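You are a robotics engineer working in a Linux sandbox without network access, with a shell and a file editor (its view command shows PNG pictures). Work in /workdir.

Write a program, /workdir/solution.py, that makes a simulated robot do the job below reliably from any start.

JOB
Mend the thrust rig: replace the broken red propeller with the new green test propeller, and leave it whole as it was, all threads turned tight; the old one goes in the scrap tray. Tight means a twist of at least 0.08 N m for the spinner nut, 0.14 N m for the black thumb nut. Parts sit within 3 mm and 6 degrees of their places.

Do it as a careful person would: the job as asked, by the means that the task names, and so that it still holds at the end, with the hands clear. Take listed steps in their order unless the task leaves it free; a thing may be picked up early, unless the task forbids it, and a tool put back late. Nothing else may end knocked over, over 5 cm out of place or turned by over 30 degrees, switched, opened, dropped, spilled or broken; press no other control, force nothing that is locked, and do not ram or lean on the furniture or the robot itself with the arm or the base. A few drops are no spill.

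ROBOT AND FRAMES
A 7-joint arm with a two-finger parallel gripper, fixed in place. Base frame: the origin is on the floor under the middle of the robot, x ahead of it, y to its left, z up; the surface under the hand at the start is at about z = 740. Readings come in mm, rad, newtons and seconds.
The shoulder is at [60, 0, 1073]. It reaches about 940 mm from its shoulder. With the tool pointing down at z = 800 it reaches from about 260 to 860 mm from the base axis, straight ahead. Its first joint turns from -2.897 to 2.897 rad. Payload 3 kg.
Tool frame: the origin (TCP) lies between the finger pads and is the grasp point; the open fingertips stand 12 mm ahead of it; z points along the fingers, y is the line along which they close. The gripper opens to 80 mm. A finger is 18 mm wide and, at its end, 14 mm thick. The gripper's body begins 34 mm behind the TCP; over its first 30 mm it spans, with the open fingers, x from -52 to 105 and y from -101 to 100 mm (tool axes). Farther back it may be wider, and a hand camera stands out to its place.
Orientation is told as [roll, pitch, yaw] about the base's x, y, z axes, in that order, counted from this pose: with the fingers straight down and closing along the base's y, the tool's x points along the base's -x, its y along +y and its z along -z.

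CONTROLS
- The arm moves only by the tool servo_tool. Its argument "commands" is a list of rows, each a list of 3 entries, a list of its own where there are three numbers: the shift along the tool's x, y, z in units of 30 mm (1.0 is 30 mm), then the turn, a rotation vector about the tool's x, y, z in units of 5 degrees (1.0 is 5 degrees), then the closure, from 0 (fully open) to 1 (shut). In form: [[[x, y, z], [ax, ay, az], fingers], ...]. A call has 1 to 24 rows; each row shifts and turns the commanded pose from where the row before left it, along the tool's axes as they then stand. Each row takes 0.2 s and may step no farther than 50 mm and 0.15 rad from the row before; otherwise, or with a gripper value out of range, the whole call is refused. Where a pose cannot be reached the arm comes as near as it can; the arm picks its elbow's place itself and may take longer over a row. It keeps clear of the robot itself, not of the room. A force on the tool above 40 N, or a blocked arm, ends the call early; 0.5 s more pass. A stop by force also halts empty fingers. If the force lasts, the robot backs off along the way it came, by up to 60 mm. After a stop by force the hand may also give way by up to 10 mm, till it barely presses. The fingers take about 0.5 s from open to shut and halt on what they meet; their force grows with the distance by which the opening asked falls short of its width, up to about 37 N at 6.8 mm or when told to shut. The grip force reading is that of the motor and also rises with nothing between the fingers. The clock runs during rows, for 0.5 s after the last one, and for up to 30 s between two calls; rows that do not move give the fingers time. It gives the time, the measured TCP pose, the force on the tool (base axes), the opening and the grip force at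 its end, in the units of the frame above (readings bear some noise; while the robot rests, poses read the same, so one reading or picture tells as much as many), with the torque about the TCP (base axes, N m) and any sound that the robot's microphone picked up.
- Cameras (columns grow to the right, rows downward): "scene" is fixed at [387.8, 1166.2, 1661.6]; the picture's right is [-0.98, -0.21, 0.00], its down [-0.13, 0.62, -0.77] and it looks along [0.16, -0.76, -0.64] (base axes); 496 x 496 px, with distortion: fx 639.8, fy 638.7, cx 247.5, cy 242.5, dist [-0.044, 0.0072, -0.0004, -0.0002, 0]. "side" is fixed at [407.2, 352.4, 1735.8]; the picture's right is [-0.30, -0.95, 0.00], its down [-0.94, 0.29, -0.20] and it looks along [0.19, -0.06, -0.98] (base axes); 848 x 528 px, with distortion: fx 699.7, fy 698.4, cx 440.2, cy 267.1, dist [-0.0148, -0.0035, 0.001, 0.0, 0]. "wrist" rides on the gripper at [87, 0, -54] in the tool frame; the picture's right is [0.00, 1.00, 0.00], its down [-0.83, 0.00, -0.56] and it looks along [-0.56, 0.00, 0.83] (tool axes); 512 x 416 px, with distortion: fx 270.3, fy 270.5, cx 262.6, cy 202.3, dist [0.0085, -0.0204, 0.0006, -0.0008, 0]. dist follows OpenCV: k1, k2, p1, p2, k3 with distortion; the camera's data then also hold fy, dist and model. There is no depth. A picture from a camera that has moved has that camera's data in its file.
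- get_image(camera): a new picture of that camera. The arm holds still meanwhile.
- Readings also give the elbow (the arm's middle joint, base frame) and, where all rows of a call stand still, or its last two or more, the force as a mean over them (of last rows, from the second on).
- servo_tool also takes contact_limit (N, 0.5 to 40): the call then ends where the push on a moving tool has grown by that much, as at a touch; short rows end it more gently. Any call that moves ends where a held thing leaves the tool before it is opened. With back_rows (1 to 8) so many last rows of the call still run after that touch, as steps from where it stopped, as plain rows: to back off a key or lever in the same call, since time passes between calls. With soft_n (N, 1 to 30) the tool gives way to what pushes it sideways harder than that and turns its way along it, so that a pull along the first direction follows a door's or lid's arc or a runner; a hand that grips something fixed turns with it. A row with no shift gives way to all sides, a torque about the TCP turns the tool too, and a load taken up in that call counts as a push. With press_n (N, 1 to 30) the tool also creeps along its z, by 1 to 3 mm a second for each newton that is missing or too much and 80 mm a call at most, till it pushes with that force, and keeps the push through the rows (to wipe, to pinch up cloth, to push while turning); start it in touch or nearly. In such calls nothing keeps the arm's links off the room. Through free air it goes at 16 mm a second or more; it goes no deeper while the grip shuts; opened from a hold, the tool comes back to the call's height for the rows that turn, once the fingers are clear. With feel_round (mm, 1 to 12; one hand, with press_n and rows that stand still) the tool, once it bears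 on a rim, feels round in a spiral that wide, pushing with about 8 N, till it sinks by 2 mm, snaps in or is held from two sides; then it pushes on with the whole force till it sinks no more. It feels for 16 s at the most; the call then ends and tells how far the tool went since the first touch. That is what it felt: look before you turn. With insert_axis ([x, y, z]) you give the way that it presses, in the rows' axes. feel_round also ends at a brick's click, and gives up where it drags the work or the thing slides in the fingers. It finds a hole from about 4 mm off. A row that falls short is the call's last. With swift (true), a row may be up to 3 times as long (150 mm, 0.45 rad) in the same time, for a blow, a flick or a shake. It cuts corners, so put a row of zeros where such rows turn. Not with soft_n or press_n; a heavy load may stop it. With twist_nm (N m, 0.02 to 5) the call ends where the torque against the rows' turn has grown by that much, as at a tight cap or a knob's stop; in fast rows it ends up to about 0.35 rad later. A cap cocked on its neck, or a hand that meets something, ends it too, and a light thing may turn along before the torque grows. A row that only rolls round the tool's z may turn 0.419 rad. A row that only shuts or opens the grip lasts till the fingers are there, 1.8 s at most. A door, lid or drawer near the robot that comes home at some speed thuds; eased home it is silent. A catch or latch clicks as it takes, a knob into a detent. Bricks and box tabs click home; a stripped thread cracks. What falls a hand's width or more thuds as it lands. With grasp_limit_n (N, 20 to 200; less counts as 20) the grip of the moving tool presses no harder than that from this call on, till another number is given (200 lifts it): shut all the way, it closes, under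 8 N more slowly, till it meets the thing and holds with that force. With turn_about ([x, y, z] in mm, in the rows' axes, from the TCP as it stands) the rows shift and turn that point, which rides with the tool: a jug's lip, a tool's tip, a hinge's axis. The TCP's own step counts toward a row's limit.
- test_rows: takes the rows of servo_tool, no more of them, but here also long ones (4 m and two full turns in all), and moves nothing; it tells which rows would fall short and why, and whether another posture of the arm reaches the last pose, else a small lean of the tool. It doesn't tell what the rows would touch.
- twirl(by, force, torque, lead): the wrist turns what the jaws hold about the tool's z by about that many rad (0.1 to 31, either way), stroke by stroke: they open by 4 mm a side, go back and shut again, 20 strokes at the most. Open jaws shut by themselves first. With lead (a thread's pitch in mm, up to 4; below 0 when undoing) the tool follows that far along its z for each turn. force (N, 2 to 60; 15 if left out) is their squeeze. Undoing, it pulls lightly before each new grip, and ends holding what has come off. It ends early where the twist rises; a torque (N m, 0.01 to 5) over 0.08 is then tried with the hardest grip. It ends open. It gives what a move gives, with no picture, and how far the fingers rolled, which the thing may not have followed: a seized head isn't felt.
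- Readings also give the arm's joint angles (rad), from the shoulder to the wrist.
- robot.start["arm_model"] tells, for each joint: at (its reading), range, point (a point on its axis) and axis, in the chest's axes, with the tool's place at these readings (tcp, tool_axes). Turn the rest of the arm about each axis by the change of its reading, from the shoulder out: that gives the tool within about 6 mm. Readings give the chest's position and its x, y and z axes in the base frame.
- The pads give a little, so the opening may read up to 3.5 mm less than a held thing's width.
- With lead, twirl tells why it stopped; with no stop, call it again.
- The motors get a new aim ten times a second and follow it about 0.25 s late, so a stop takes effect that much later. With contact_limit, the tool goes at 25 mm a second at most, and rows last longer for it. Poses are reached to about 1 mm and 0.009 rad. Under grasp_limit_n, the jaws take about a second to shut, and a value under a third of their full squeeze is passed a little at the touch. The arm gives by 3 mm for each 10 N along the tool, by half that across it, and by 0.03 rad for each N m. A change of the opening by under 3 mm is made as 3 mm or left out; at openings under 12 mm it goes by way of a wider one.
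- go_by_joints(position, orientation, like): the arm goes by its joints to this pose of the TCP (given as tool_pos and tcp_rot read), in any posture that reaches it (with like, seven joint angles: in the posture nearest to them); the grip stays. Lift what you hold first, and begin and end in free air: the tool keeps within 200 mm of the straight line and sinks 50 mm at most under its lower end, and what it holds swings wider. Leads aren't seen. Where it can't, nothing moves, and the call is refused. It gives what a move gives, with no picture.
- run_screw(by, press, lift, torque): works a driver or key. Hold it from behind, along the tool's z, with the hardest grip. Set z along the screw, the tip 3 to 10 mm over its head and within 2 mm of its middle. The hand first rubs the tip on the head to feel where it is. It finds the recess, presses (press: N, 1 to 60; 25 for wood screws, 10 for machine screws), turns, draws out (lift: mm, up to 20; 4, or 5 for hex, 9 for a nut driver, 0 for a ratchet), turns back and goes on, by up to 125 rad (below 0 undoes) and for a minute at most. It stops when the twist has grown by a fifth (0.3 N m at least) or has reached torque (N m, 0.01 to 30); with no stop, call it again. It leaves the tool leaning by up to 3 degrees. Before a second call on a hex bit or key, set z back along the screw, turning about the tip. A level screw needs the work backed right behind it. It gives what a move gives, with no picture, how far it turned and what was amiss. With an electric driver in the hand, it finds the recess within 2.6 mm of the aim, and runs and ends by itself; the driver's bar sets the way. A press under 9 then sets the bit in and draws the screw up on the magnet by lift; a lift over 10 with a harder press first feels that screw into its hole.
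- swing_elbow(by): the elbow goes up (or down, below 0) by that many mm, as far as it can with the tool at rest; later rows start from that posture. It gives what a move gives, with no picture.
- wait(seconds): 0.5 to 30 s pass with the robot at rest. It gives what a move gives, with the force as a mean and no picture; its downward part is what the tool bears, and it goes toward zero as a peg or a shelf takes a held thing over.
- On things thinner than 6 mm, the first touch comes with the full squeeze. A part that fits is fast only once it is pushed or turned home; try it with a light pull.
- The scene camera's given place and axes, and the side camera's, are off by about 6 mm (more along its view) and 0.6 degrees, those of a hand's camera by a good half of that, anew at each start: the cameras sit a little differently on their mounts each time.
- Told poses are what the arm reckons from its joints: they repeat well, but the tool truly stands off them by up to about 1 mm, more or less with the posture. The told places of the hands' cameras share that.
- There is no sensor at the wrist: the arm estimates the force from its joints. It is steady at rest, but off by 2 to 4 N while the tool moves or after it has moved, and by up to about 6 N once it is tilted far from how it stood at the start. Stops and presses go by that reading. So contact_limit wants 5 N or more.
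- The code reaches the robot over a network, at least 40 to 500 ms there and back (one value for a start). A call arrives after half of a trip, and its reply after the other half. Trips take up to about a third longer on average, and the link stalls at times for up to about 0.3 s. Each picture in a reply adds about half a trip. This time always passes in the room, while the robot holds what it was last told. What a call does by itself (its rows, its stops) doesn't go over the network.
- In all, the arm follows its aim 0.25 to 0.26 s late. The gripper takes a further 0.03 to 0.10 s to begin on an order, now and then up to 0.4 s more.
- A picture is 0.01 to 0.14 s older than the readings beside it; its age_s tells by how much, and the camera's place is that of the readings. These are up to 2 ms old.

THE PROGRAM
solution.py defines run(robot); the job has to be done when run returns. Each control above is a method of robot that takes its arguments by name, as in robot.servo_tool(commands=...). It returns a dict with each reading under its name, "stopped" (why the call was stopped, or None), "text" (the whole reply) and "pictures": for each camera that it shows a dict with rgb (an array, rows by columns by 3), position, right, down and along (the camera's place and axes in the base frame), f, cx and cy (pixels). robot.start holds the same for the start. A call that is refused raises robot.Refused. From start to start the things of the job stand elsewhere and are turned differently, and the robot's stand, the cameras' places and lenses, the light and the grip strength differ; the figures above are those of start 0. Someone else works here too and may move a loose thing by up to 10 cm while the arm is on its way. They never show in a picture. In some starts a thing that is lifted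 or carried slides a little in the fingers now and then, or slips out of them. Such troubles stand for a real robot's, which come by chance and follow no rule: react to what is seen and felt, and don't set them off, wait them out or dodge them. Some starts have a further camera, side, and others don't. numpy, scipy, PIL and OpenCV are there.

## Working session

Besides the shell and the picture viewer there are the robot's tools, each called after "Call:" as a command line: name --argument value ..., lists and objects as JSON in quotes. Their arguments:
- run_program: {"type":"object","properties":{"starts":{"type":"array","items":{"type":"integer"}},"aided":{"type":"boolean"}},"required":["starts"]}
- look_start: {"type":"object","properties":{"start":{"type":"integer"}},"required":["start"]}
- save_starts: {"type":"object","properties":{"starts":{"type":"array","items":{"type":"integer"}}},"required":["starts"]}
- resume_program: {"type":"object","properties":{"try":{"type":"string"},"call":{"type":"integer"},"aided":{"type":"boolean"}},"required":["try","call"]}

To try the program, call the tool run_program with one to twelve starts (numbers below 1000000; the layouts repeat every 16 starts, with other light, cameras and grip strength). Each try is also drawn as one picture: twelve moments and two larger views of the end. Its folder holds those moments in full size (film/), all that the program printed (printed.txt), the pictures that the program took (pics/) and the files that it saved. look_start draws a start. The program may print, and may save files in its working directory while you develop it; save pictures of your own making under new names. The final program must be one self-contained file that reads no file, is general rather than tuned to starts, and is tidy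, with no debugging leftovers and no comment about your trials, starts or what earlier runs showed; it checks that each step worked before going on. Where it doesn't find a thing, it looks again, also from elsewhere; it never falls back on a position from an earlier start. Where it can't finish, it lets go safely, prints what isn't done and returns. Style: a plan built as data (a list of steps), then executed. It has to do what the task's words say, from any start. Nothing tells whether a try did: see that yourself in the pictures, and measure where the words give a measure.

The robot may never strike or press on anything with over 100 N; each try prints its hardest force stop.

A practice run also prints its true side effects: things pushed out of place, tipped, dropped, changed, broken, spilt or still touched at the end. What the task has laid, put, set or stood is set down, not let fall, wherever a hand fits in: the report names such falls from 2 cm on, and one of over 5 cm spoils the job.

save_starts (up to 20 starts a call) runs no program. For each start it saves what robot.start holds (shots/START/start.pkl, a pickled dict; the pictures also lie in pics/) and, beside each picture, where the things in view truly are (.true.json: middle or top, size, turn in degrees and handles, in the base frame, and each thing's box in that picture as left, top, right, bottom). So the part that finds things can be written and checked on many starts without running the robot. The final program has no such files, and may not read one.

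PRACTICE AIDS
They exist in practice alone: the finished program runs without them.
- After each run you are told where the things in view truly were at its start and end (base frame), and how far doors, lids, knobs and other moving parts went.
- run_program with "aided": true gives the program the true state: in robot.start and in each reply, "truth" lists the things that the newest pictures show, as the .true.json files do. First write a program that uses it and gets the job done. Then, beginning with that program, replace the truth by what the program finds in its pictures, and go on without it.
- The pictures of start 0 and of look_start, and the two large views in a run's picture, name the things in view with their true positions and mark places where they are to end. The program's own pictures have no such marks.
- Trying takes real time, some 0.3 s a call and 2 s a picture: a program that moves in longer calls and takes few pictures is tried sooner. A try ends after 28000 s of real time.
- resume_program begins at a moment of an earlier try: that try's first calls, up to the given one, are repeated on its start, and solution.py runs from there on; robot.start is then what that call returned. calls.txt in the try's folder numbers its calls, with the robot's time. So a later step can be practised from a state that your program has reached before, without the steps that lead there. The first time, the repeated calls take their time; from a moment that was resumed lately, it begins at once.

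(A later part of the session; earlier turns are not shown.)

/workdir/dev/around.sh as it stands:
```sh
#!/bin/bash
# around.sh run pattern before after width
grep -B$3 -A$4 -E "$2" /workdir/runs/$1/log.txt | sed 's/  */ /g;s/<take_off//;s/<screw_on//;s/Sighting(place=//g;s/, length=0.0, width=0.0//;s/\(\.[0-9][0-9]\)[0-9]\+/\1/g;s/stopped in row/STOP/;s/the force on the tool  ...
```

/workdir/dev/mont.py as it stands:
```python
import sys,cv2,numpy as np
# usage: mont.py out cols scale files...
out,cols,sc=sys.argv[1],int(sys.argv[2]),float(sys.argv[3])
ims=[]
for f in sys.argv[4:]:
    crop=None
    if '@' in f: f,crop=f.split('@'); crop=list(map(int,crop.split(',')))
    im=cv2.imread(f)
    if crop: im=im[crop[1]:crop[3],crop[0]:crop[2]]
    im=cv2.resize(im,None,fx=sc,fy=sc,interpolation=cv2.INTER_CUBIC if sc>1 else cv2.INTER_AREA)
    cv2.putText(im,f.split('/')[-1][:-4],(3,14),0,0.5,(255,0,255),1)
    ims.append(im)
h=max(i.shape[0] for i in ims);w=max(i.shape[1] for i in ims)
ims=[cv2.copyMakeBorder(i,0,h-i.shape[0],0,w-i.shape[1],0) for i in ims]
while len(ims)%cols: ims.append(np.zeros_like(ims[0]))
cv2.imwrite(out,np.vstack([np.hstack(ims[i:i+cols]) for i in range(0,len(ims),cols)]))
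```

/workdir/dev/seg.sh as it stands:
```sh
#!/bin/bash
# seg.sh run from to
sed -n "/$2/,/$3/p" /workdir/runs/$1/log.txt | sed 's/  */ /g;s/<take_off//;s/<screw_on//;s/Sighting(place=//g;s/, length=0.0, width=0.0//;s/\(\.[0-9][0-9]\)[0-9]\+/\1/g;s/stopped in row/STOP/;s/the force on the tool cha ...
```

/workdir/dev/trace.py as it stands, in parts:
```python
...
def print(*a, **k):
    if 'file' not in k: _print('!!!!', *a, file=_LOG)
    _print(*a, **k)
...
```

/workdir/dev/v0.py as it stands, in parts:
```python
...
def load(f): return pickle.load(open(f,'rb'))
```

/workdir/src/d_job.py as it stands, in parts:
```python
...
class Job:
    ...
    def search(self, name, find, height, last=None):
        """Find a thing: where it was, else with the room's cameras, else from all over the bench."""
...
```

```bash
cd /workdir; echo == 2; dev/around.sh 016_start2 '!!!!.*(left the tool|slipped)' 12 12 170;  echo == 15; dev/around.sh 016_start15 '!!!!.*(left the tool|slipped)' 4 1 170; echo == 8; dev/around.sh 016_start8 '!!!!.*(left the tool|slipped)' 0 22 220
```

```text
== 2
 129 277.4 comes_free<unscrew [724.1 493.2 868.7] y4.09 [ 4.2 -5.3] F [ 0.4 2.9 -3.9] Tz -0.03 op 20.0 g 17.9 
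 130 278.4 comes_free<unscrew [724. 493.1 868.7] y4.09 [ 4.3 -5.4] F [-1.4 1.1 0.1] Tz 0.00 op 20.0 g 17.7 
 = comes_free False
 131 282.3 regrip<unscrew [724.3 493. 869.1] y-1.20 [ 4.2 -5.7] F [-0.3 -0.2 -0.1] Tz -0.28 op 29.0 g 0.1 
 132 283.8 settle<regrip<unscrew [724. 492.5 866.1] y-1.20 [ 4. -5.5] F [ 0.6 0.7 -0.1] Tz 0.00 op 29.0 g 0.0 
 133 285.6 grip<shut_on<regrip grasp=20 [724.2 492.7 866.2] y-1.20 [ 4. -5.5] F [2.1 1.5 0.7] Tz -0.04 op 20.7 g 17.2 
 134 289.1 turn_nut<_tn2<unscrew [723.8 493.2 867.4] y4.10 [ 4.1 -5.5] F [-1.7 0. 3.5] Tz 0.07 op 19.8 g 17.5 
 = turn_nut False
 135 290.9 comes_free<unscrew [724.4 492.4 870.7] y4.10 [ 4. -5.5] F [-0.5 1.8 0.7] Tz -0.07 op 19.8 g 17.9 
 = comes_free True
 136 290.9 v022 look<unscrew wrist [('spinner n', [725, 412, 826], -90, 0), ('black thu', [725, 493, 859], -53, 4), ('broken re', [734, 418, 811], -145, 0)]
 137 293.2 lift<unscrew conta=11 [723.4 492.4 880.1] y4.10 [ 4. -5.5] F [ 1. 0.2 -0.5] Tz 0.03 op 0.0 g 23.4 STOP 5: the held thing left the tool
!!!! take off the far thumb nut: the far thumb nut slipped from the fingers
 138 293.2 v023 look wrist [('spinner n', [725, 412, 826], -90, 0), ('black thu', [725, 494, 855], -51, 0), ('broken re', [734, 418, 811], -145, 0)]
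 139 295.0 recover [723.4 492.4 880.1] y4.10 [ 4. -5.5] F [ 1.1 0.1 -0.3] Tz 0.02 op 29.9 g 0.0 
 140 297.0 recover conta=20 [723.3 492.3 907. ] y4.10 [ 4. -5.5] F [ 0.9 0.8 -1.3] Tz 0.04 op 29.9 g 0.1 
 141 300.0 travel<look_at<search [701.7 475.9 933.2] y0.64 [ 0.3 -0. ] F [ 0.9 0.4 -0.5] Tz -0.17 op 29.9 g 0.2 
 142 300.0 v024 look<look_at<search wrist [('spinner n', [725, 412, 826], -90, 0), ('black thu', [725, 494, 855], -51, 0), ('broken re', [734, 418, 811], -145, 0)]
 = find_nuts [([653.73, 622.63, 749.3 ]), yaw=-2.86, score=0.73, length=(27.43), width=(13.05))]
 143 302.8 travel<look_at<search [635.4 603.2 930.5] y0.81 [ 6.3 -6.1] F [-0.1 -1.1 0. ] Tz 0.09 op 29.9 g 0.1 
 144 302.8 v025 look<look_at<search wrist [('timer bat', [650, 640, 751], -82, 0)]
 = find_nuts []
 145 302.8 v026 look<hints<search side [('timer bat', [650, 640, 751], -82, 0)]
 = find_nuts [([780.69, 538.13, 749.3 ]), yaw=-2.64, score=0.79, length=(17.88), width=(16.11)), ([644.6 , 634.44, 749.3 ]), yaw=2.46, score=0.67, length=(39.37
 146 302.8 v027 look<hints<search scene [('timer bat', [650, 640, 751], -82, 0)]
--
 265 558.6 creep<travel<pick_propeller conta=12 [724.5 412. 851.8] y0.62 [0.1 0.1] F [ 0.3 -0.2 0.9] Tz 0.02 op 28.8 g 0.1 
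 266 560.0 creep<pick_propeller<hold conta=12 [724.6 411.8 841.5] y0.62 [0.1 0.1] F [ 0.9 0.5 -0.6] Tz 0.05 op 28.8 g 0.1 
 267 561.8 creep<pick_propeller<hold conta=12 [724.6 411.7 821.5] y0.62 [0.1 0.1] F [1.5 0.3 0.4] Tz 0.06 op 28.8 g 0.1 
 268 563.1 grip<shut_on<pick_propeller grasp=200 [724.6 411.7 821.5] y0.63 [0.2 0.1] F [1.7 0.4 0.4] Tz 0.11 op 14.0 g 37.8 
 269 563.1 v048 look<bore_in_hand<pick_propeller wrist [('broken re', [734, 418, 811], -145, 0)]
 = find_hole ([725.31, 416.15, 817.35]), yaw=0.0, score=0.51)
 = bore_in_hand [-3.26 3.2 4.11]
 270 563.1 v049 look<pick_propeller<hold wrist [('broken re', [734, 418, 811], -145, 0)]
 271 566.7 lift<pick_propeller<hold conta=18 [724.4 411.5 841.7] y0.63 [0.2 0.1] F [-0.5 0.7 -1.7] Tz -0.22 op 14.0 g 38.6 
 272 566.7 v050 look<pick_propeller<hold wrist [('broken re', [734, 418, 831], -145, 0)]
 273 568.9 rise<travel<look_at [724.3 411.6 906.7] y0.63 [0.2 0.1] F [ 1.6 0.3 -3.2] Tz -0.24 op 14.0 g 38.2 
 274 571.4 travel<look_at<search [753.7 160.8 927.2] y0.23 [ 0. -0.2] F [0.8 1.3 0.4] Tz -0.05 op 0.0 g 29.4 heard: thud | STOP 9: the held thing left the tool
!!!! put the red propeller in the scrap tray: STOP 9: the held thing left the tool
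 275 571.4 v051 look wrist [('broken re', [762, 213, 745], 178, 180), ('scrap tra', [790, 90, 755], -90, 0)]
 276 573.1 recover [753.9 160.5 927.4] y0.23 [-0.1 -0.1] F [1.1 1. 1.1] Tz -0.11 op 29.9 g 0.1 
 277 575.1 travel<look_at<search [763.4 87. 931.2] y0.12 [0.3 0. ] F [-1. 0.1 -1.1] Tz -0.18 op 29.9 g 0.0 
 278 575.1 v052 look<look_at<search wrist [('scrap tra', [790, 90, 755], -90, 0)]
 = find_tray ([790.94, 90.6 , 764.1 ]), yaw=1.60, score=0.90)
 279 575.1 v053 look<in_tray<scrap wrist [('scrap tra', [790, 90, 755], -90, 0)]
 = find_propeller None
 280 578.2 travel<look_at<search [727.2 154.8 932.6] y0.22 [-0.1 -0.3] F [ 0.1 -1.5 -0.2] Tz -0.06 op 29.9 g 0.0 
 281 578.2 v054 look<look_at<search wrist [('broken re', [762, 213, 745], 178, 180), ('scrap tra', [790, 90, 755], -90, 0)]
 = find_propeller ([752.43, 206.42, 765.1 ]), yaw=3.11, score=1.0, length=(98.11), width=(17.17))
 282 579.9 travel<look_at<search [726.7 199.3 931.2] y0.29 [0.1 0.3] F [-1.9 0. -0.3] Tz -0.17 op 29.9 g 0.1 
 283 579.9 v055 look<look_at<search wrist [('broken re', [762, 213, 745], 178, 180)]
== 15
 435 979.3 v078 look<pick_nut<hold wrist [('black thu', [363, 435, 746], 13, 0)]
 436 982.0 lift<pick_nut<hold conta=11 [362.3 435.5 765.3] y1.96 [-0.3 0.3] F [0.9 0.6 0.1] Tz 0.12 op 19.8 g 41.2 
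 437 982.0 v079 look<pick_nut<hold wrist [('black thu', [362, 435, 756], 13, 0)]
 438 984.5 rise<travel<start_thread [363.4 435.5 816.9] y1.96 [-0.1 0.1] F [1.5 0.9 0.2] Tz 0.15 op 0.0 g 32.9 STOP 5: the held thing left the tool
!!!! screw the near thumb nut on tight: STOP 5: the held thing left the tool
 439 984.5 v080 look wrist [('black thu', [363, 440, 746], 4, 0)]
== 8
!!!! take off the far thumb nut: STOP 18: the held thing left the tool
 140 279.3 v023 look wrist [('black thu', [300, 630, 746], 150, 0)]
 141 280.8 recover [294.9 631.7 905.5] y3.05 [0. 0.1] F [-0.7 -1.1 0.3] Tz 0.14 op 30.0 g 0.0 
 142 282.8 travel<look_at<search [285.5 605.8 929.8] y1.21 [-0.1 0. ] F [-1.5 0. 0.4] Tz -0.06 op 30.0 g 0.2 
 143 282.8 v024 look<look_at<search wrist [('black thu', [300, 630, 746], 150, 0)]
 = find_nuts [([300.69, 630.94, 747.6 ]), yaw=1.01, score=0.91, length=(21.62), width=(19.82))]
 144 285.0 travel<look_at<come_close [292.4 634.4 905.9] y-0.39 [-0.2 0.1] F [-0.2 -1.1 -0.6] Tz -0.08 op 30.0 g 0.2 
 145 290.1 creep<travel<look_at conta=12 [292.4 635. 801.5] y-0.39 [-0.1 -0.1] F [-1. -0.6 0.2] Tz 0.05 op 30.0 g 0.1 
 146 290.1 v025 look<look_at<come_close wrist [('black thu', [300, 630, 746], 150, 0)]
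 = find_nuts [([308.25, 626.13, 747.6 ]), yaw=2.83, score=0.63, length=(37.27), width=(42.15))]
 147 292.6 rise<travel<look_at [292.7 634.5 905.8] y-0.39 [-0.1 0. ] F [-1.5 -1. -0.1] Tz -0.09 op 30.0 g 0.2 
 148 294.5 travel<look_at<search [297.5 601.3 930.2] y1.19 [ 0.6 -0.2] F [-1.3 -0.1 -0.1] Tz -0.16 op 30.0 g 0.0 
 149 294.5 v026 look<look_at<search wrist [('black thu', [300, 630, 746], 150, 0)]
 = find_nuts [([300.83, 630.72, 747.6 ]), yaw=1.20, score=0.90, length=(21.53), width=(20.42))]
 150 296.9 travel<look_at<come_close [293.5 634. 905.8] y-0.39 [-0.4 0.2] F [ 0.2 -0.4 0. ] Tz -0.12 op 30.0 g 0.1 
 151 301.9 creep<travel<look_at conta=12 [293. 633.1 800.8] y-0.39 [-0.5 0.2] F [-1.4 -0.5 0.5] Tz 0.00 op 30.0 g 0.1 
 152 301.9 v027 look<look_at<come_close wrist [('black thu', [300, 630, 746], 150, 0)]
 = find_nuts [([308.77, 626.35, 747.6 ]), yaw=2.85, score=0.63, length=(38.52), width=(42.56))]
 153 304.4 rise<travel<look_at [293.4 633.4 906. ] y-0.39 [-0.5 0.2] F [-1.2 -0.4 0.1] Tz -0.09 op 30.0 g 0.1 
 154 306.3 travel<look_at<search [298.2 601.6 929.6] y1.19 [ 0.1 -0. ] F [-1.4 -0.8 0.2] Tz -0.18 op 30.0 g 0.0 
 155 306.3 v028 look<look_at<search wrist [('black thu', [300, 630, 746], 150, 0)]
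 = find_nuts [([300.94, 630.97, 747.6 ]), yaw=1.09, score=0.91, length=(21.69), width=(19.92))]
 156 308.5 travel<look_at<come_close [293.1 634.1 905.7] y-0.39 [-0.2 -0.1] F [-0.3 -0.5 -0.2] Tz 0.03 op 30.0 g 0.1 
```

```bash
cd /workdir; python dev/mont.py view/a.png 3 1 runs/016_start8/v02{3,4,5}.png runs/016_start2/v0{23,51,54}.png; dev/around.sh 016_start7 '!!!! take off.*left the tool' 0 14 200 | grep -E 'v0|=' 
```

```text
 142 276.8 v023 look wrist 
 145 280.0 v024 look<look_at<search wrist 
 = find_nuts [([486.01, 670.06, 747.7 ]), yaw=1.87, score=1.0, length=(19.86), width=(18.49))]
 147 282.0 v025 look<look_at<search wrist [('black thu', [487, 669, 746], -9, 0)]
 = find_nuts [([487.02, 669.02, 747.7 ]), yaw=1.13, score=1.0, length=(19.02), width=(18.99)), ([594.68, 671.57, 747.7 ]), yaw=2.96, score=0.61, length=(32.73), wid
 149 289.7 creep<travel<look_at conta=12 [479.1 666.3 800.9] y0.39 [0.3 0.1] F [ 0.2 0.1 -0.3] Tz 0.01 op 30.0 g 0.0 
 150 289.7 v026 look<look_at<come_close wrist [('black thu', [487, 669, 746], -9, 0)]
 = find_nuts [([489.74, 669.87, 747.7 ]), yaw=-3.06, score=0.95, length=(22.16), width=(20.32))]
 152 293.4 creep<pick_nut<hold conta=12 [489.2 671. 755. ] y0.39 [0.3 0.1] F [-0.7 0.8 -0.4] Tz 0.01 op 44.1 g 0.0 
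```

View /workdir/view/a.png

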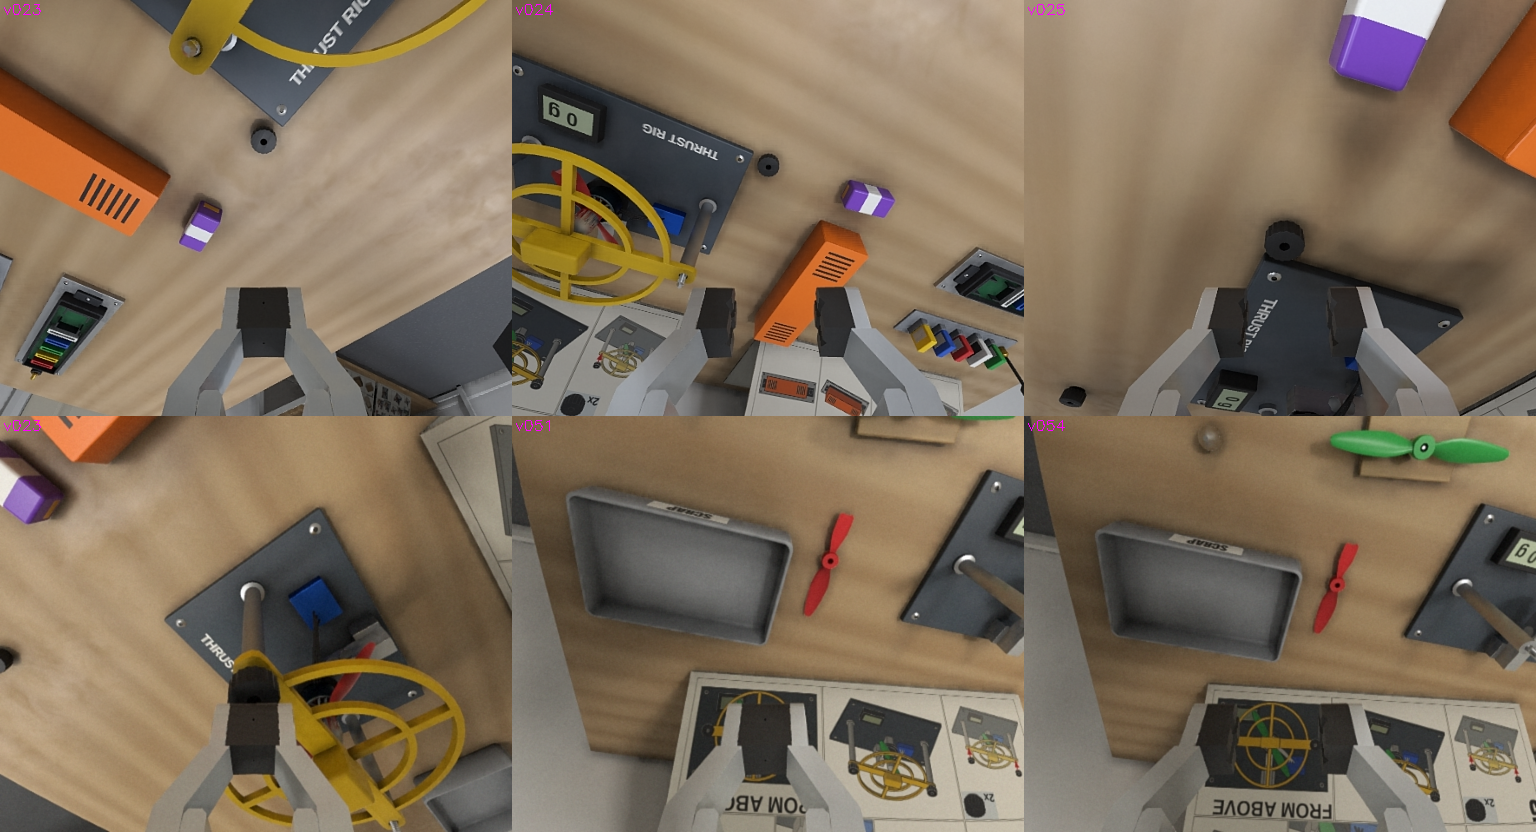

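```bash
cd /workdir; for s in 26 12 7 5; do echo == $s; grep '^@ turn' runs/016_start$s/log.txt | sed -E 's/@ turn //; s/ nut tw//; s/\[\(\[[0-9., ]+, ([0-9.]+)\], ([-0-9.]+)\)\]/z\1 yaw\2/; s/\.0( |$)/\1/g; s/thumb//' | awk '{k=$1; if(k!=p){printf "\n%s: ",k}; p=k; printf "[%s/%s %s %s r%s g%d %s] ",$2,$4,substr($5,1,1),$7,$9,$11,$13}'; echo; done
```

```text
== 26

spinner: [0.2/0.41 F 5.31 r1.24 g37 yaw-94] [0.2/0.41 F 5.30 r0.57 g37 yaw-37] [0.2/0.41 T 3.29 r0.15 g36 yaw172] [0.28/0.1 T 0.30 r0.11 g36 yaw154] [0.14/0.04 T 0.09 r0.10 g37 yaw154] [0.14/0.04 T 0.06 r0.09 g37 yaw154] [0.2/0.04 T 0.08 r0.08 g36 yaw153] [0.26/0.04 T 0.18 r0.06 g37 yaw153] [0.32/0.04 F 0.30 r0.02 g36 yaw153] 
near: [0.26/0.41 F 5.30 r1.24 g37 yaw-95] [0.26/0.41 F 5.30 r0.57 g36 yaw-40] [0.26/0.41 T 3.59 r0.11 g37 yaw128] [0.34/0.1 T 0.20 r0.09 g36 yaw118] [0.2/0.04 T 0.02 r0.08 g37 yaw118] [0.14/0.04 T 0.02 r0.08 g37 yaw118] [0.2/0.04 T 0.02 r0.08 g36 yaw118] [0.26/0.04 T 0.02 r0.08 g37 yaw118] [0.32/0.04 T 0.02 r0.07 g37 yaw118] 
far: [0.26/0.41 F 5.31 r1.24 g36 yaw-84] [0.26/0.41 F 5.30 r0.57 g36 yaw-29] [0.26/0.41 T 3.88 r0.07 g36 yaw121] [0.34/0.1 F 0.89 r0.00 g37 yaw116] [0.2/0.04 T 0.02 r0.00 g37 yaw116] [0.14/0.04 T 0.01 r0.00 g37 yaw116] [0.2/0.04 T 0.27 r0.00 g36 yaw116] [0.26/0.04 T 0.03 r0.00 g37 yaw116] [0.32/0.04 T 0.10 r0.00 g36 yaw117] 
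== 12

spinner: [0.2/0.41 F 5.30 r1.30 g30 yaw-111] [0.2/0.41 T 1.93 r1.06 g34 yaw139] [0.28/0.1 T 0.63 r0.97 g31 yaw101] [0.14/0.04 F 0.29 r0.94 g31 yaw84] [0.2/0.41 F 5.30 r0.26 g31 yaw138] [0.2/0.41 T 0.86 r0.15 g30 yaw124] [0.28/0.1 F 0.90 r0.04 g33 yaw118] [0.14/0.04 T 0.02 r0.04 g32 yaw118] [0.14/0.04 T 0.01 r0.04 g33 yaw118] [0.2/0.04 T 0.03 r0.03 g32 yaw118] [0.26/0.04 F 0.29 r0.00 g37 yaw118] [0.32/0.04 F 0.30 r0.00 g35 yaw118] 
near: [0.26/0.41 F 5.30 r1.38 g31 yaw-79] [0.26/0.41 F 5.30 r0.70 g31 yaw-22] [0.26/0.41 T 4.24 r0.16 g30 yaw86] [0.34/0.1 T 0.88 r0.05 g33 yaw73] [0.2/0.04 T 0.06 r0.04 g31 yaw73] [0.14/0.04 T 0.09 r0.03 g32 yaw73] [0.2/0.04 T 0.09 r0.02 g32 yaw73] [0.26/0.04 T 0.15 r0.00 g32 yaw73] [0.32/0.04 F 0.29 r0.00 g34 yaw72] 
far: [0.26/0.41 F 5.30 r1.24 g32 yaw-133] [0.26/0.41 F 5.30 r0.57 g31 yaw-73] [0.26/0.41 F 5.29 r0.00 g28 yaw78] [0.34/0.1 T 0.26 r0.00 g30 yaw78] [0.2/0.04 T 0.19 r0.00 g30 yaw78] [0.14/0.04 T 0.17 r0.00 g30 yaw78] [0.2/0.04 T 0.26 r0.00 g29 yaw78] [0.26/0.04 T 0.22 r0.00 g28 yaw78] [0.32/0.04 F 0.29 r0.00 g30 yaw78] 
== 7

spinner: [0.2/0.41 F 5.30 r1.24 g31 yaw-125] [0.2/0.41 F 5.31 r0.57 g33 yaw-69] [0.2/0.41 T 3.23 r0.16 g30 yaw118] [0.28/0.1 F 0.89 r0.04 g32 yaw113] [0.14/0.04 T 0.24 r0.01 g30 yaw113] [0.14/0.04 T 0.15 r0.00 g31 yaw113] [0.2/0.04 T 0.23 r0.00 g31 yaw113] [0.26/0.04 T 0.25 r0.00 g31 yaw113] [0.32/0.04 T 0.26 r0.00 g31 yaw113] 
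near: [0.26/0.41 F 5.31 r1.24 g36 yaw-127] [0.26/0.41 F 5.31 r0.56 g34 yaw-73] [0.26/0.41 T 3.72 r0.09 g34 yaw88] [0.34/0.1 T 0.20 r0.07 g36 yaw78] [0.2/0.04 T 0.12 r0.05 g33 yaw78] [0.14/0.04 T 0.10 r0.04 g34 yaw78] [0.2/0.04 T 0.14 r0.02 g33 yaw78] [0.26/0.04 T 0.14 r0.00 g35 yaw78] [0.32/0.04 T 0.16 r0.00 g35 yaw78] 
far: [0.26/0.41 F 5.30 r1.40 g17 yaw113] [0.26/0.41 F 5.30 r0.72 g18 yaw171] [0.26/0.41 F 5.30 r0.05 g19 yaw-97] [0.26/0.41 F 5.30 r0.00 g17 yaw-100] [0.34/0.1 T 0.60 r0.00 g29 yaw-109] [0.2/0.04 T 0.01 r0.00 g35 yaw-111] [0.14/0.04 T 0.01 r0.00 g36 yaw-112] [0.2/0.04 T 0.01 r0.00 g35 yaw-112] [0.26/0.04 T 0.03 r0.00 g36 yaw-113] [0.32/0.04 T 0.07 r0.00 g35 yaw-114] 
== 5

spinner: [0.2/0.41 F 5.31 r1.24 g38 yaw-135] [0.2/0.41 T 0.09 r1.23 g39 yaw-141] [0.2/0.41 F 5.30 r0.56 g38 yaw-84] [0.2/0.41 T 0.27 r0.52 g39 yaw-101] [0.28/0.1 F 0.90 r0.41 g39 yaw-152] [0.14/0.04 F 0.30 r0.37 g39 yaw-170] [0.2/0.41 T 1.58 r0.17 g39 yaw137] [0.28/0.1 F 0.89 r0.05 g39 yaw118] [0.14/0.04 T 0.05 r0.05 g38 yaw118] [0.14/0.04 T 0.02 r0.05 g39 yaw119] [0.2/0.04 T 0.10 r0.03 g39 yaw118] [0.26/0.04 T 0.04 r0.03 g38 yaw118] [0.32/0.04 T 0.07 r0.02 g39 yaw118] 
near: [0.26/0.41 F 5.31 r1.18 g39 yaw-162] [0.26/0.41 F 5.30 r0.51 g39 yaw-106] [0.26/0.41 T 2.90 r0.14 g39 yaw93] [0.34/0.1 T 0.17 r0.12 g39 yaw82] [0.2/0.04 T 0.01 r0.11 g39 yaw80] [0.14/0.04 T 0.01 r0.11 g39 yaw80] [0.2/0.04 T 0.01 r0.11 g39 yaw80] [0.26/0.04 T 0.02 r0.11 g39 yaw80] [0.32/0.04 T 0.02 r0.11 g39 yaw80] 
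far: [0.26/0.41 F 5.31 r1.40 g20 yaw-179] [0.26/0.41 F 5.30 r0.72 g19 yaw-119] [0.26/0.41 T 4.05 r0.20 g17 yaw1] [0.34/0.1 T 0.24 r0.17 g38 yaw-13] [0.2/0.04 T 0.04 r0.17 g39 yaw-12] [0.14/0.04 T 0.07 r0.16 g39 yaw-14] [0.2/0.04 T 0.02 r0.16 g38 yaw-12] [0.26/0.04 T 0.04 r0.15 g38 yaw-12] [0.32/0.04 T 0.10 r0.14 g39 yaw-14] 
```

```bash
cd /workdir; for r in runs/015_* runs/016_*; do echo -n "$r g200: "; grep 'grasp=200' $r/log.txt | sed -E 's/.* g ([0-9.]+).*/\1/' | sort -n | awk '{a[NR]=$1} END{printf "%s..%s..%s ", a[1],a[int(NR/2)],a[NR]}'; grep -o 'heard: [a-z, ]*' $r/log.txt | sort | uniq -c | tr '\n' ' '; echo; done; dev/around.sh 016_start12 '!!!!.*jaws' 16 22 200
```

```text
runs/015_start0 g200: 36.5..37.0..37.5 
runs/015_start14 g200: 42.7..43.9..44.7 
runs/015_start26 g200: 36.8..37.3..37.6 
runs/015_start3 g200: 40.4..42.0..42.6 
runs/016_start1 g200: 47.5..47.9..48.5 
runs/016_start11 g200: 38.7..40.0..40.6       3 heard: thud        1 heard: thud, thud 
runs/016_start12 g200: 35.9..46.9..47.6 
runs/016_start13 g200: 34.4..36.0..36.6 
runs/016_start15 g200: 41.2..42.8..43.5 
runs/016_start2 g200: 37.1..37.9..38.5       1 heard: thud  
runs/016_start26 g200: 36.2..37.0..37.6 
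runs/016_start5 g200: 37.7..39.0..39.9 
runs/016_start6 g200: 34.6..35.0..35.6 
runs/016_start7 g200: 45.3..46.0..46.8       2 heard: thud  
runs/016_start8 g200: 40.5..41.0..41.4       1 heard: thud  
runs/016_start9 g200: 37.8..39.0..39.5 
 = touch 849.3
 423 857.9 rise<feel_top<tighten [675.6 361.8 905.6] y3.69 [0.1 0.1] F [-0.2 3.3 -0.9] Tz 0.06 op 1.0 g 0.1 
 = feel_top 837.3
#### put the guard on its posts t=858
 424 862.2 travel<look_at<search [454.8 344.2 931.3] y0.71 [0.1 0.1] F [1.1 0.9 0.7] Tz 0.05 op 1.0 g 0.0 
 425 862.2 v069 look<look_at<search wrist []
 = find_guard ([475.2, 360.7, 744.1]), yaw=1.57, score=0.52)
 426 865.8 travel<look_at<come_close [475.5 345.1 905.9] y1.57 [-0.1 -0.3] F [0.1 2.5 1.3] Tz -0.13 op 1.0 g 0.0 
 427 869.0 creep<travel<look_at conta=12 [475.5 344.8 851.5] y1.57 [-0.1 -0.3] F [ 1.2 3.5 -0.2] Tz -0.05 op 1.0 g 0.0 
 428 869.0 v070 look<look_at<come_close wrist []
 = find_guard ([475.2, 360.7, 744.1]), yaw=1.57, score=0.48)
 429 869.0 v071 look<pick_guard<hold wrist []
 = locate_guard (([475.62, 361.04, 740.75]), ([[ 0.01, -1. , 0. ], [ 1. , 0.01, 0. ], [-0. , 0. , 1. ]]), (0.48))
 430 871.8 pick_guard<hold<mount_guard [475.8 360.4 783.8] y1.56 [-0.3 -0.1] F [-0.9 2. 0.5] Tz 0.18 op 34.1 g 0.1 
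 431 873.7 creep<pick_guard<hold conta=12 [475.9 360.9 760.1] y1.56 [-0.3 -0.1] F [1.7 1.1 1.9] Tz -0.01 op 34.1 g 0.1 
 432 875.0 grip<shut_on<pick_guard grasp=200 [475.9 360.8 760.2] y1.56 [-0.3 -0.1] F [1.6 1.2 1.9] Tz -0.02 op 0.0 g 35.9 
!!!! put the guard on its posts: the jaws did not get the guard
 433 875.0 v072 look wrist 
 434 876.7 recover [475.9 360.8 760.1] y1.56 [-0.3 -0.1] F [1.6 1.2 1.9] Tz -0.01 op 29.9 g 0.0 
 435 882.3 recover conta=20 [475.8 360.3 877.5] y1.56 [-0.3 -0.1] F [ 0.7 1.4 -0.1] Tz -0.24 op 29.9 g 0.0 
 436 884.2 recover conta=20 [475.6 360.6 906.8] y1.56 [-0.3 -0.1] F [ 0.4 1.6 -0.1] Tz -0.34 op 29.9 g 0.1 
 437 887.3 travel<look_at<search [454.8 342.5 931.4] y0.71 [ 0.1 -0.1] F [1.6 2.7 0.5] Tz 0.08 op 29.9 g 0.0 
 438 887.3 v073 look<look_at<search wrist []
 = find_guard None
 439 887.3 v074 look<hints<search side []
 = find_guard None
 440 887.3 v075 look<hints<search scene []
 = find_guard ([410.79, 282.96, 744.1 ]), yaw=1.67, score=0.41)
 441 891.0 travel<look_at<search [389.6 266.2 931.2] y0.68 [-0.1 0.1] F [ 1.7 1.9 -0.6] Tz 0.05 op 29.9 g 0.0 
 442 891.0 v076 look<look_at<search wrist []
 = find_guard ([413.79, 284.96, 744.1 ]), yaw=1.64, score=0.52)
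 443 894.9 travel<look_at<come_close [414.9 269.7 906.1] y1.64 [-0.1 0.1] F [-0.7 1.8 -1. ] Tz -0.07 op 29.9 g 0.0 
 444 898.0 creep<travel<look_at conta=12 [415.1 269.7 850.9] y1.64 [-0.1 0.1] F [0.8 1.2 1.6] Tz -0.04 op 29.9 g 0.0 
 445 898.0 v077 look<look_at<come_close wrist []
 = find_guard ([413.79, 283.96, 744.1 ]), yaw=1.67, score=0.43)
 446 898.0 v078 look<pick_guard<hold wrist []
 = locate_guard (([414.22, 284.65, 740.73]), ([[-0.09, -1. , 0. ], [ 1. , -0.09, 0. ], [-0. , 0. , 1. ]]), (0.48))
 447 900.6 pick_guard<hold<mount_guard [414.3 285.3 783.6] y1.66 [0.3 0.1] F [ 0. 1.7 -1.2] Tz -0.04 op 34.1 g 0.1 
 448 902.5 creep<pick_guard<hold conta=12 [414.4 285. 760.2] y1.66 [0.3 0.1] F [-0.6 2.7 1.5] Tz 0.06 op 34.1 g 0.0 
```

```bash
cd /workdir; cat > dev/slides.py <<'EOF'
import pickle,glob,sys,re,numpy as np
np.set_printoptions(precision=1,suppress=True)
for run in sys.argv[1:]:
    ops={}; last=None
    for l in open(run+'/log.txt'):
        m=re.search(r' op ([0-9.]+) g ([0-9.]+)',l)
        if m: last=(float(m[1]),float(m[2]))
        m=re.match(r' *(\d+) +[0-9.]+ (v\d+) (\S+)',l)
        if m: ops[m[2]]=(last,m[3],m[1])
    prev=None
    for f in sorted(glob.glob(run+'/v*.pkl')):
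        n=f[-8:-4]; d=pickle.load(open(f,'rb'))
        if n not in ops or not ops[n][0] or ops[n][0][1]<10 or ops[n][0][0]<8: prev=None; continue
        c=[t for t in d['truth'] or [] if 'centre' in t and np.linalg.norm(np.array(t['centre'])-d['p'])<22 and 'peg' not in t['name']]
        if not c: continue
        t=min(c,key=lambda t:np.linalg.norm(np.array(t['centre'])-d['p']))
        off=d['R'].T@(np.array(t['centre'])-d['p']); hy=np.degrees(np.arctan2(-d['R'][1,0],-d['R'][0,0]))
        cur=(t['name'],off,t.get('tilt'),(t['yaw']-hy+180)%360-180,n,np.degrees(np.arccos(min(1,-d['R'][2,2]))))
        if prev and prev[0]==cur[0] and (np.linalg.norm(prev[1]-off)>2 or abs(prev[2]-cur[2])>2 or abs((prev[3]-cur[3]+180)%360-180)>3):
            print(run[5:],cur[0][:12],prev[4],'->',n,ops[n][1][:28],prev[1],'->',off,'tilt',prev[2],cur[2],'hand %.0f %.0f'%(prev[5],cur[5]),'yaw %.0f %.0f'%(prev[3],cur[3]))
        prev=cur
EOF
python dev/slides.py runs/015_* runs/016_*
```

```text
015_start0 black thumb  v022 -> v023 look<set_aside<take_off [-0.   0.1  7.5] -> [ 0.4 -0.3  8.7] tilt 0 0 hand 0 0 yaw -58 -65
015_start0 spinner nut v033 -> v034 look<set_aside<take_off [-0.9  0.2  4.2] -> [-0.4 -0.1  3.9] tilt 0 0 hand 0 0 yaw -56 -61
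015_start0 green test p v053 -> v054 look<bore_in_hand<mount_prop [ 0.3 -0.3  9.6] -> [ 0.5 -0.2  9.7] tilt 0 0 hand 0 0 yaw -180 173
015_start0 spinner nut v063 -> v064 look<tighten<screw_on [-1.7  0.2  3.6] -> [-0.5  0.3  4.6] tilt 0 0 hand 0 0 yaw -115 -110
015_start0 propeller gu v070 -> v071 look<mount_guard [0.7 0.3 8.3] -> [ 1.  -0.  13.8] tilt 0 0 hand 0 0 yaw -180 -180
015_start0 black thumb  v080 -> v081 look<tighten<screw_on [-0.  -0.1  9.4] -> [-0.2  0.2  7.6] tilt 1 0 hand 1 0 yaw -109 -144
015_start0 black thumb  v087 -> v088 look<tighten<screw_on [-0.1  0.3  8.5] -> [-0.3  0.3  8.1] tilt 0 0 hand 0 0 yaw -144 179
015_start14 black thumb  v023 -> v024 look<set_aside<take_off [-0.4 -0.  10.4] -> [-0.  -0.3  9.8] tilt 0 7 hand 7 0 yaw 35 35
015_start14 spinner nut v035 -> v036 look<set_aside<take_off [-0.3 -0.   3.6] -> [-0.6  0.5  3.6] tilt 0 0 hand 0 0 yaw -54 -70
015_start14 spinner nut v068 -> v069 look<tighten<screw_on [ 0.  -0.1  3.6] -> [-0.  -0.3  3.6] tilt 0 0 hand 0 0 yaw -132 -35
015_start14 black thumb  v085 -> v086 look<tighten<screw_on [-0.1 -0.6  9. ] -> [ 0.1 -0.3  8.5] tilt 0 0 hand 0 0 yaw -114 -144
015_start14 black thumb  v094 -> v095 look<tighten<screw_on [ 0.6 -0.  11.9] -> [-0.   0.3 12.1] tilt 0 0 hand 8 8 yaw -36 -71
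015_start26 black thumb  v016 -> v017 look<set_aside<take_off [ 0.2 -1.6  8.1] -> [0.6 1.7 8.2] tilt 0 0 hand 0 0 yaw -38 -38
015_start26 black thumb  v022 -> v023 look<set_aside<take_off [ 0.2 -1.7  8.1] -> [-0.1  1.5  8.3] tilt 0 1 hand 0 0 yaw -49 -49
015_start3 spinner nut v063 -> v064 look<tighten<screw_on [-0.8  0.1  4. ] -> [ 0.8 -0.4  3.7] tilt 1 0 hand 0 0 yaw -130 -113
015_start3 black thumb  v080 -> v081 look<tighten<screw_on [-0.2  0.2  8.2] -> [ 0.2 -0.1  7.7] tilt 0 0 hand 0 0 yaw -109 -144
015_start3 black thumb  v087 -> v088 look<tighten<screw_on [ 0.8  0.3 10.9] -> [-0.4  0.2 11. ] tilt 0 0 hand 5 6 yaw -34 -71
016_start1 spinner nut v063 -> v064 look<tighten<screw_on [-0.  -0.4  4.4] -> [-0.3 -0.3  4.9] tilt 1 0 hand 0 1 yaw -109 -100
016_start1 black thumb  v080 -> v081 look<tighten<screw_on [0.  0.3 8.1] -> [-0.2 -0.2  9.5] tilt 0 0 hand 0 0 yaw -108 -144
016_start1 black thumb  v087 -> v088 look<tighten<screw_on [-0.   0.3  9.1] -> [ 0.1 -0.2  8.5] tilt 1 0 hand 0 0 yaw -109 -142
016_start11 spinner nut v068 -> v069 look<tighten<screw_on [ 0.2 -0.2  4.5] -> [ 0.9 -0.2  4.3] tilt 0 0 hand 0 0 yaw -122 -106
016_start11 black thumb  v102 -> v103 look<tighten<screw_on [ 0.5 -0.5  7.6] -> [ 1.  -0.3  8. ] tilt 0 0 hand 0 0 yaw -146 -179
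016_start12 spinner nut v065 -> v066 look [-0.5 -0.1  3. ] -> [ 0.3 -0.1  4.2] tilt 0 0 hand 0 0 yaw -102 -146
016_start12 spinner nut v066 -> v067 look<tighten<screw_on [ 0.3 -0.1  4.2] -> [-0.3 -0.3  4.2] tilt 0 0 hand 0 0 yaw -146 -94
016_start12 black thumb  v090 -> v091 look<tighten<screw_on [-0.2 -0.2  8.7] -> [-0.2 -0.4  8.2] tilt 0 0 hand 0 0 yaw -110 -133
016_start12 black thumb  v097 -> v098 look<tighten<screw_on [-0.4 -0.5  9.3] -> [ 0.6 -0.3  8.5] tilt 1 0 hand 0 0 yaw -116 -139
016_start13 spinner nut v064 -> v065 look<tighten<screw_on [-0.2  0.7  2.5] -> [ 0.3 -0.1  4.5] tilt 1 0 hand 0 0 yaw -108 -107
016_start13 black thumb  v081 -> v082 look<tighten<screw_on [-0.8 -0.1  8.3] -> [-0.2  0.1  7.8] tilt 0 0 hand 0 0 yaw -102 -144
016_start13 black thumb  v088 -> v089 look<tighten<screw_on [-0.1  0.2  7.7] -> [ 0.2 -0.2  8. ] tilt 0 0 hand 0 0 yaw -111 -145
016_start15 black thumb  v016 -> v017 look<set_aside<take_off [0.1 0.4 9. ] -> [-0.4 -0.7  8.6] tilt 0 1 hand 0 0 yaw -28 -42
016_start15 spinner nut v063 -> v064 look<tighten<screw_on [-1.2  0.5  5. ] -> [0.4 0.6 4.2] tilt 0 0 hand 0 0 yaw -111 -95
016_start15 black thumb  v085 -> v086 look<tighten<screw_on [-0.2  0.2  8.5] -> [1.  0.7 9. ] tilt 1 0 hand 0 0 yaw -108 -143
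016_start15 black thumb  v094 -> v095 look<tighten<screw_on [-0.7  0.2  8.3] -> [-0.   1.   8.7] tilt 0 0 hand 0 0 yaw -117 -141
016_start2 black thumb  v032 -> v033 look<set_aside<take_off [ 0.5 -0.5 11.8] -> [-0.2 -0.5 11.4] tilt 0 8 hand 8 0 yaw -108 -108
016_start2 broken red p v061 -> v062 look<look_at<search [-11.9  -0.1  11.3] -> [-12.5  -1.8  11.3] tilt 180 179 hand 0 0 yaw 179 171
016_start2 propeller gu v091 -> v092 look<mount_guard [-0.1 -0.5 10.4] -> [-0.8  0.2 14.7] tilt 0 2 hand 0 0 yaw 180 180
016_start2 black thumb  v105 -> v106 look<tighten<screw_on [ 0.2 -0.2 10.2] -> [ 0.4 -0.3  8.8] tilt 0 0 hand 0 0 yaw -169 147
016_start26 black thumb  v016 -> v017 look<set_aside<take_off [-0.  -0.8  8.3] -> [-0.4  1.5  8.6] tilt 0 0 hand 0 0 yaw -34 -35
016_start26 spinner nut v033 -> v034 look<set_aside<take_off [ 0.5 -1.1  3.8] -> [0.7 1.  3.8] tilt 1 0 hand 0 0 yaw -54 -54
016_start26 spinner nut v063 -> v064 look<tighten<screw_on [-0.  -0.9  3.4] -> [ 0.3 -1.6  4. ] tilt 0 0 hand 0 0 yaw -113 -98
016_start26 black thumb  v079 -> v080 look<start_thread<screw_on [-1.5  0.9  8.7] -> [ 0.1 -0.8  9. ] tilt 0 0 hand 0 0 yaw -104 -104
016_start26 black thumb  v080 -> v081 look<tighten<screw_on [ 0.1 -0.8  9. ] -> [ 1.1 -1.3  8.8] tilt 0 0 hand 0 0 yaw -104 -143
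016_start26 black thumb  v086 -> v087 look<start_thread<screw_on [-1.8  0.7  8.6] -> [-0.5 -1.3  8.1] tilt 0 0 hand 0 0 yaw -109 -109
016_start26 black thumb  v087 -> v088 look<tighten<screw_on [-0.5 -1.3  8.1] -> [ 0.1 -1.3  8.7] tilt 0 0 hand 0 0 yaw -109 -152
016_start5 black thumb  v022 -> v023 look<set_aside<take_off [ 0.4 -0.3 11.9] -> [ 0.2  0.2 12.2] tilt 6 0 hand 7 0 yaw 16 16
016_start5 black thumb  v080 -> v081 look<tighten<screw_on [-0.6 -0.   7.5] -> [ 0.9 -0.5  8.2] tilt 1 0 hand 0 0 yaw -108 -143
016_start5 black thumb  v087 -> v088 look<tighten<screw_on [ 0.7 -0.1 12.2] -> [-0.6  0.5 12.5] tilt 0 0 hand 8 8 yaw -45 -71
016_start6 black thumb  v022 -> v023 look<set_aside<take_off [-0.2  0.4 12.1] -> [-0.4  0.  11.7] tilt 4 7 hand 7 0 yaw 72 72
016_start6 spinner nut v063 -> v064 look<tighten<screw_on [-0.1  0.5  3.7] -> [ 0.5 -0.2  4. ] tilt 0 0 hand 0 0 yaw -117 -102
016_start6 black thumb  v080 -> v081 look<tighten<screw_on [ 0.1 -0.   8.2] -> [ 0.2 -0.1  7.6] tilt 0 0 hand 0 0 yaw -110 -155
016_start6 black thumb  v087 -> v088 look<tighten<screw_on [ 0.3  0.2 12.1] -> [-0.5  0.2 11.3] tilt 1 0 hand 8 8 yaw 12 -31
016_start7 black thumb  v028 -> v029 look<set_aside<take_off [0.1 0.3 9.8] -> [ 0.1  0.1 10.4] tilt 0 6 hand 6 0 yaw -125 -125
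016_start7 black thumb  v029 -> v030 look<set_aside<take_off [ 0.1  0.1 10.4] -> [-0.1  0.2  9.6] tilt 6 6 hand 0 0 yaw -125 -120
016_start7 spinner nut v068 -> v069 look<start_thread<screw_on [-0.4  0.3  4. ] -> [-0.5  0.1  3.3] tilt 0 0 hand 0 0 yaw -126 -121
016_start7 spinner nut v069 -> v070 look<tighten<screw_on [-0.5  0.1  3.3] -> [ 0.2 -0.4  3.9] tilt 0 0 hand 0 0 yaw -121 -107
016_start7 propeller gu v077 -> v078 look<mount_guard [-0.4  0.2  8.5] -> [ 0.1 -0.5 12.5] tilt 0 0 hand 0 0 yaw 180 180
016_start7 black thumb  v086 -> v087 look<tighten<screw_on [-0.3  0.   7.9] -> [ 0.6 -0.2  7.8] tilt 1 0 hand 0 1 yaw -107 -142
016_start7 black thumb  v098 -> v099 look<start_thread<screw_on [ 0.1 -0.3 11.4] -> [-0.4 -0.3 10.6] tilt 0 0 hand 6 6 yaw -137 -141
016_start7 black thumb  v099 -> v100 look<tighten<screw_on [-0.4 -0.3 10.6] -> [-0.4  0.2 10.7] tilt 0 0 hand 6 6 yaw -141 -177
016_start9 black thumb  v080 -> v081 look<tighten<screw_on [ 0.4 -0.6  8.5] -> [-0.4 -0.3  8.9] tilt 1 0 hand 0 0 yaw -106 -143
016_start9 black thumb  v087 -> v088 look<tighten<screw_on [0.4 0.2 9.1] -> [ 0.1 -0.4  9.1] tilt 0 0 hand 0 0 yaw -115 -142
```

```bash
cd /workdir; for r in 015_start0 016_start12 016_start5 016_start26; do echo == $r; dev/seg.sh $r '#### put the green' '#### put the guard' 400 | grep -oE "v[0-9]+ look[a-z_<]* .*'green tes', [^)]*\)" | sed -E "s/ wrist.*green tes',/ /" | cut -c1-90 | tail -9; done; dev/seg.sh 015_start0 '#### put the green' '#### screw' 170 | tail -22
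```

```text
== 015_start0
v053 look<pick_propeller<hold  [540, 95, 783], -78, 0)
v054 look<bore_in_hand<mount_propeller  [624, 412, 848], -151, 0)
v055 look<mount_propeller  [625, 412, 830], -151, 0)
v056 look<mount_propeller  [625, 412, 811], -151, 0)
v057 look<mount_propeller  [625, 412, 811], -151, 0)
v058 look<look_at<mount_propeller  [625, 412, 811], -151, 0)
v063 look<start_thread  [625, 412, 811], -151, 0)
v064 look<tighten  [625, 412, 811], -151, 0)
v065 look<tighten  [625, 412, 811], -151, 0)
== 016_start12
v056 look<bore_in_hand<mount_propeller  [675, 361, 848], 35, 0)
v057 look<mount_propeller  [675, 362, 830], 35, 0)
v058 look<mount_propeller  [675, 362, 811], 35, 0)
v059 look<mount_propeller  [675, 362, 811], 35, 0)
v060 look<look_at<mount_propeller  [675, 362, 811], 35, 0)
v065 look<start_thread  [675, 362, 811], 35, 0)
v066 look  [675, 362, 811], 35, 0)
v067 look<tighten  [675, 362, 811], 35, 0)
v068 look<tighten  [675, 362, 811], 35, 0)
== 016_start5
v053 look<pick_propeller<hold  [651, 120, 783], -92, 0)
v054 look<bore_in_hand<mount_propeller  [726, 412, 848], -145, 0)
v055 look<mount_propeller  [725, 411, 831], -145, 0)
v056 look<mount_propeller  [726, 412, 811], -145, 0)
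v057 look<mount_propeller  [726, 412, 811], -145, 0)
v058 look<look_at<mount_propeller  [726, 412, 811], -145, 0)
v063 look<start_thread  [726, 412, 811], -145, 0)
v064 look<tighten  [726, 412, 811], -145, 0)
v065 look<tighten  [726, 412, 811], -145, 0)
== 016_start26
v053 look<pick_propeller<hold  [334, 398, 782], -70, 1)
v054 look<bore_in_hand<mount_propeller  [291, 663, 847], -99, 1)
v055 look<mount_propeller  [292, 663, 830], -100, 2)
v056 look<mount_propeller  [292, 663, 811], -100, 2)
v057 look<mount_propeller  [292, 663, 811], -100, 0)
v058 look<look_at<mount_propeller  [292, 663, 811], -100, 0)
v063 look<start_thread  [292, 663, 811], -100, 0)
v064 look<tighten  [292, 663, 811], -100, 0)
v065 look<tighten  [292, 663, 811], -100, 0)
 293 535.7 v054 look<bore_in_hand<mount_propeller wrist [('green tes', [624, 412, 848], -151, 0)]
 = find_hole ([624.21, 412.52, 852.83]), yaw=0.0, score=0.53)
 = bore_in_hand [-0.08 0.21 4.5 ]
 294 537.5 creep<close_in<mount_propeller conta=12 [624.8 412.7 840.4] y0.62 [0.1 0.1] F [-1. -0.1 0.1] Tz 0.08 op 14.0 g 37.7 
 295 538.9 settle<close_in<mount_propeller [624.4 412. 840.5] y0.62 [0.1 0.1] F [0. 0.8 0. ] Tz 0.13 op 14.0 g 36.9 
 296 540.2 settle<close_in<mount_propeller [625.2 412.5 840.9] y0.62 [0.1 0.1] F [-0.5 0.2 0.6] Tz 0.15 op 14.0 g 37.1 
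 297 541.6 settle<close_in<mount_propeller [624.9 411.8 839.7] y0.62 [-0.2 -0.2] F [-1.1 0.5 0.8] Tz 0.08 op 14.0 g 37.0 
 298 543.0 settle<close_in<mount_propeller [624.7 412.9 840.2] y0.61 [-0.2 -0.2] F [-2.2 0.9 -0.2] Tz 0.12 op 14.0 g 36.9 
 299 543.0 v055 look<mount_propeller wrist [('green tes', [625, 412, 830], -151, 0)]
 300 548.6 touch<mount_propeller conta=5 [624.3 412.6 821.4] y0.61 [-0.2 -0.2] F [-0.5 0.4 0.7] Tz 0.18 op 14.0 g 37.2 
 301 549.6 touch<mount_propeller [624.6 412.5 820.8] y0.61 [-0.2 -0.2] F [-0.5 0.8 3.2] Tz 0.20 op 14.0 g 36.9 
 302 550.4 touch<mount_propeller [624.5 412.4 820.8] y0.61 [-0.2 -0.2] F [-0.1 0.3 1.6] Tz 0.21 op 14.0 g 36.6 
 = touch 820.8
 303 550.4 v056 look<mount_propeller wrist [('green tes', [625, 412, 811], -151, 0)]
 304 551.8 let_go<mount_propeller [624.5 412.6 820.7] y0.61 [ 0.1 -0.1] F [ 0.2 -0. 0.6] Tz 0.15 op 28.0 g 0.0 
 305 553.6 creep<let_go<mount_propeller conta=12 [624.4 412.5 844.3] y0.61 [ 0.1 -0.1] F [-1.7 0.8 -2.3] Tz 0.14 op 28.0 g 0.1 
 306 553.6 v057 look<mount_propeller wrist [('green tes', [625, 412, 811], -151, 0)]
 307 555.3 rise<travel<look_at [624.3 412.4 906.3] y0.61 [ 0.1 -0.1] F [-0.9 0.5 -1.3] Tz 0.00 op 28.0 g 0.1 
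 308 556.3 travel<look_at<mount_propeller [605.3 398.6 906.1] y0.61 [ 0.1 -0.2] F [-0.1 0.9 -0.1] Tz 0.06 op 28.0 g 0.1 
 309 556.3 v058 look<look_at<mount_propeller wrist [('green tes', [625, 412, 811], -151, 0)]
 = find_propeller ([621.25, 410.95, 811.9 ]), yaw=-2.63, score=0.14, length=(121.10), width=(18.03))
#### screw the spinner nut on tight t=556
```

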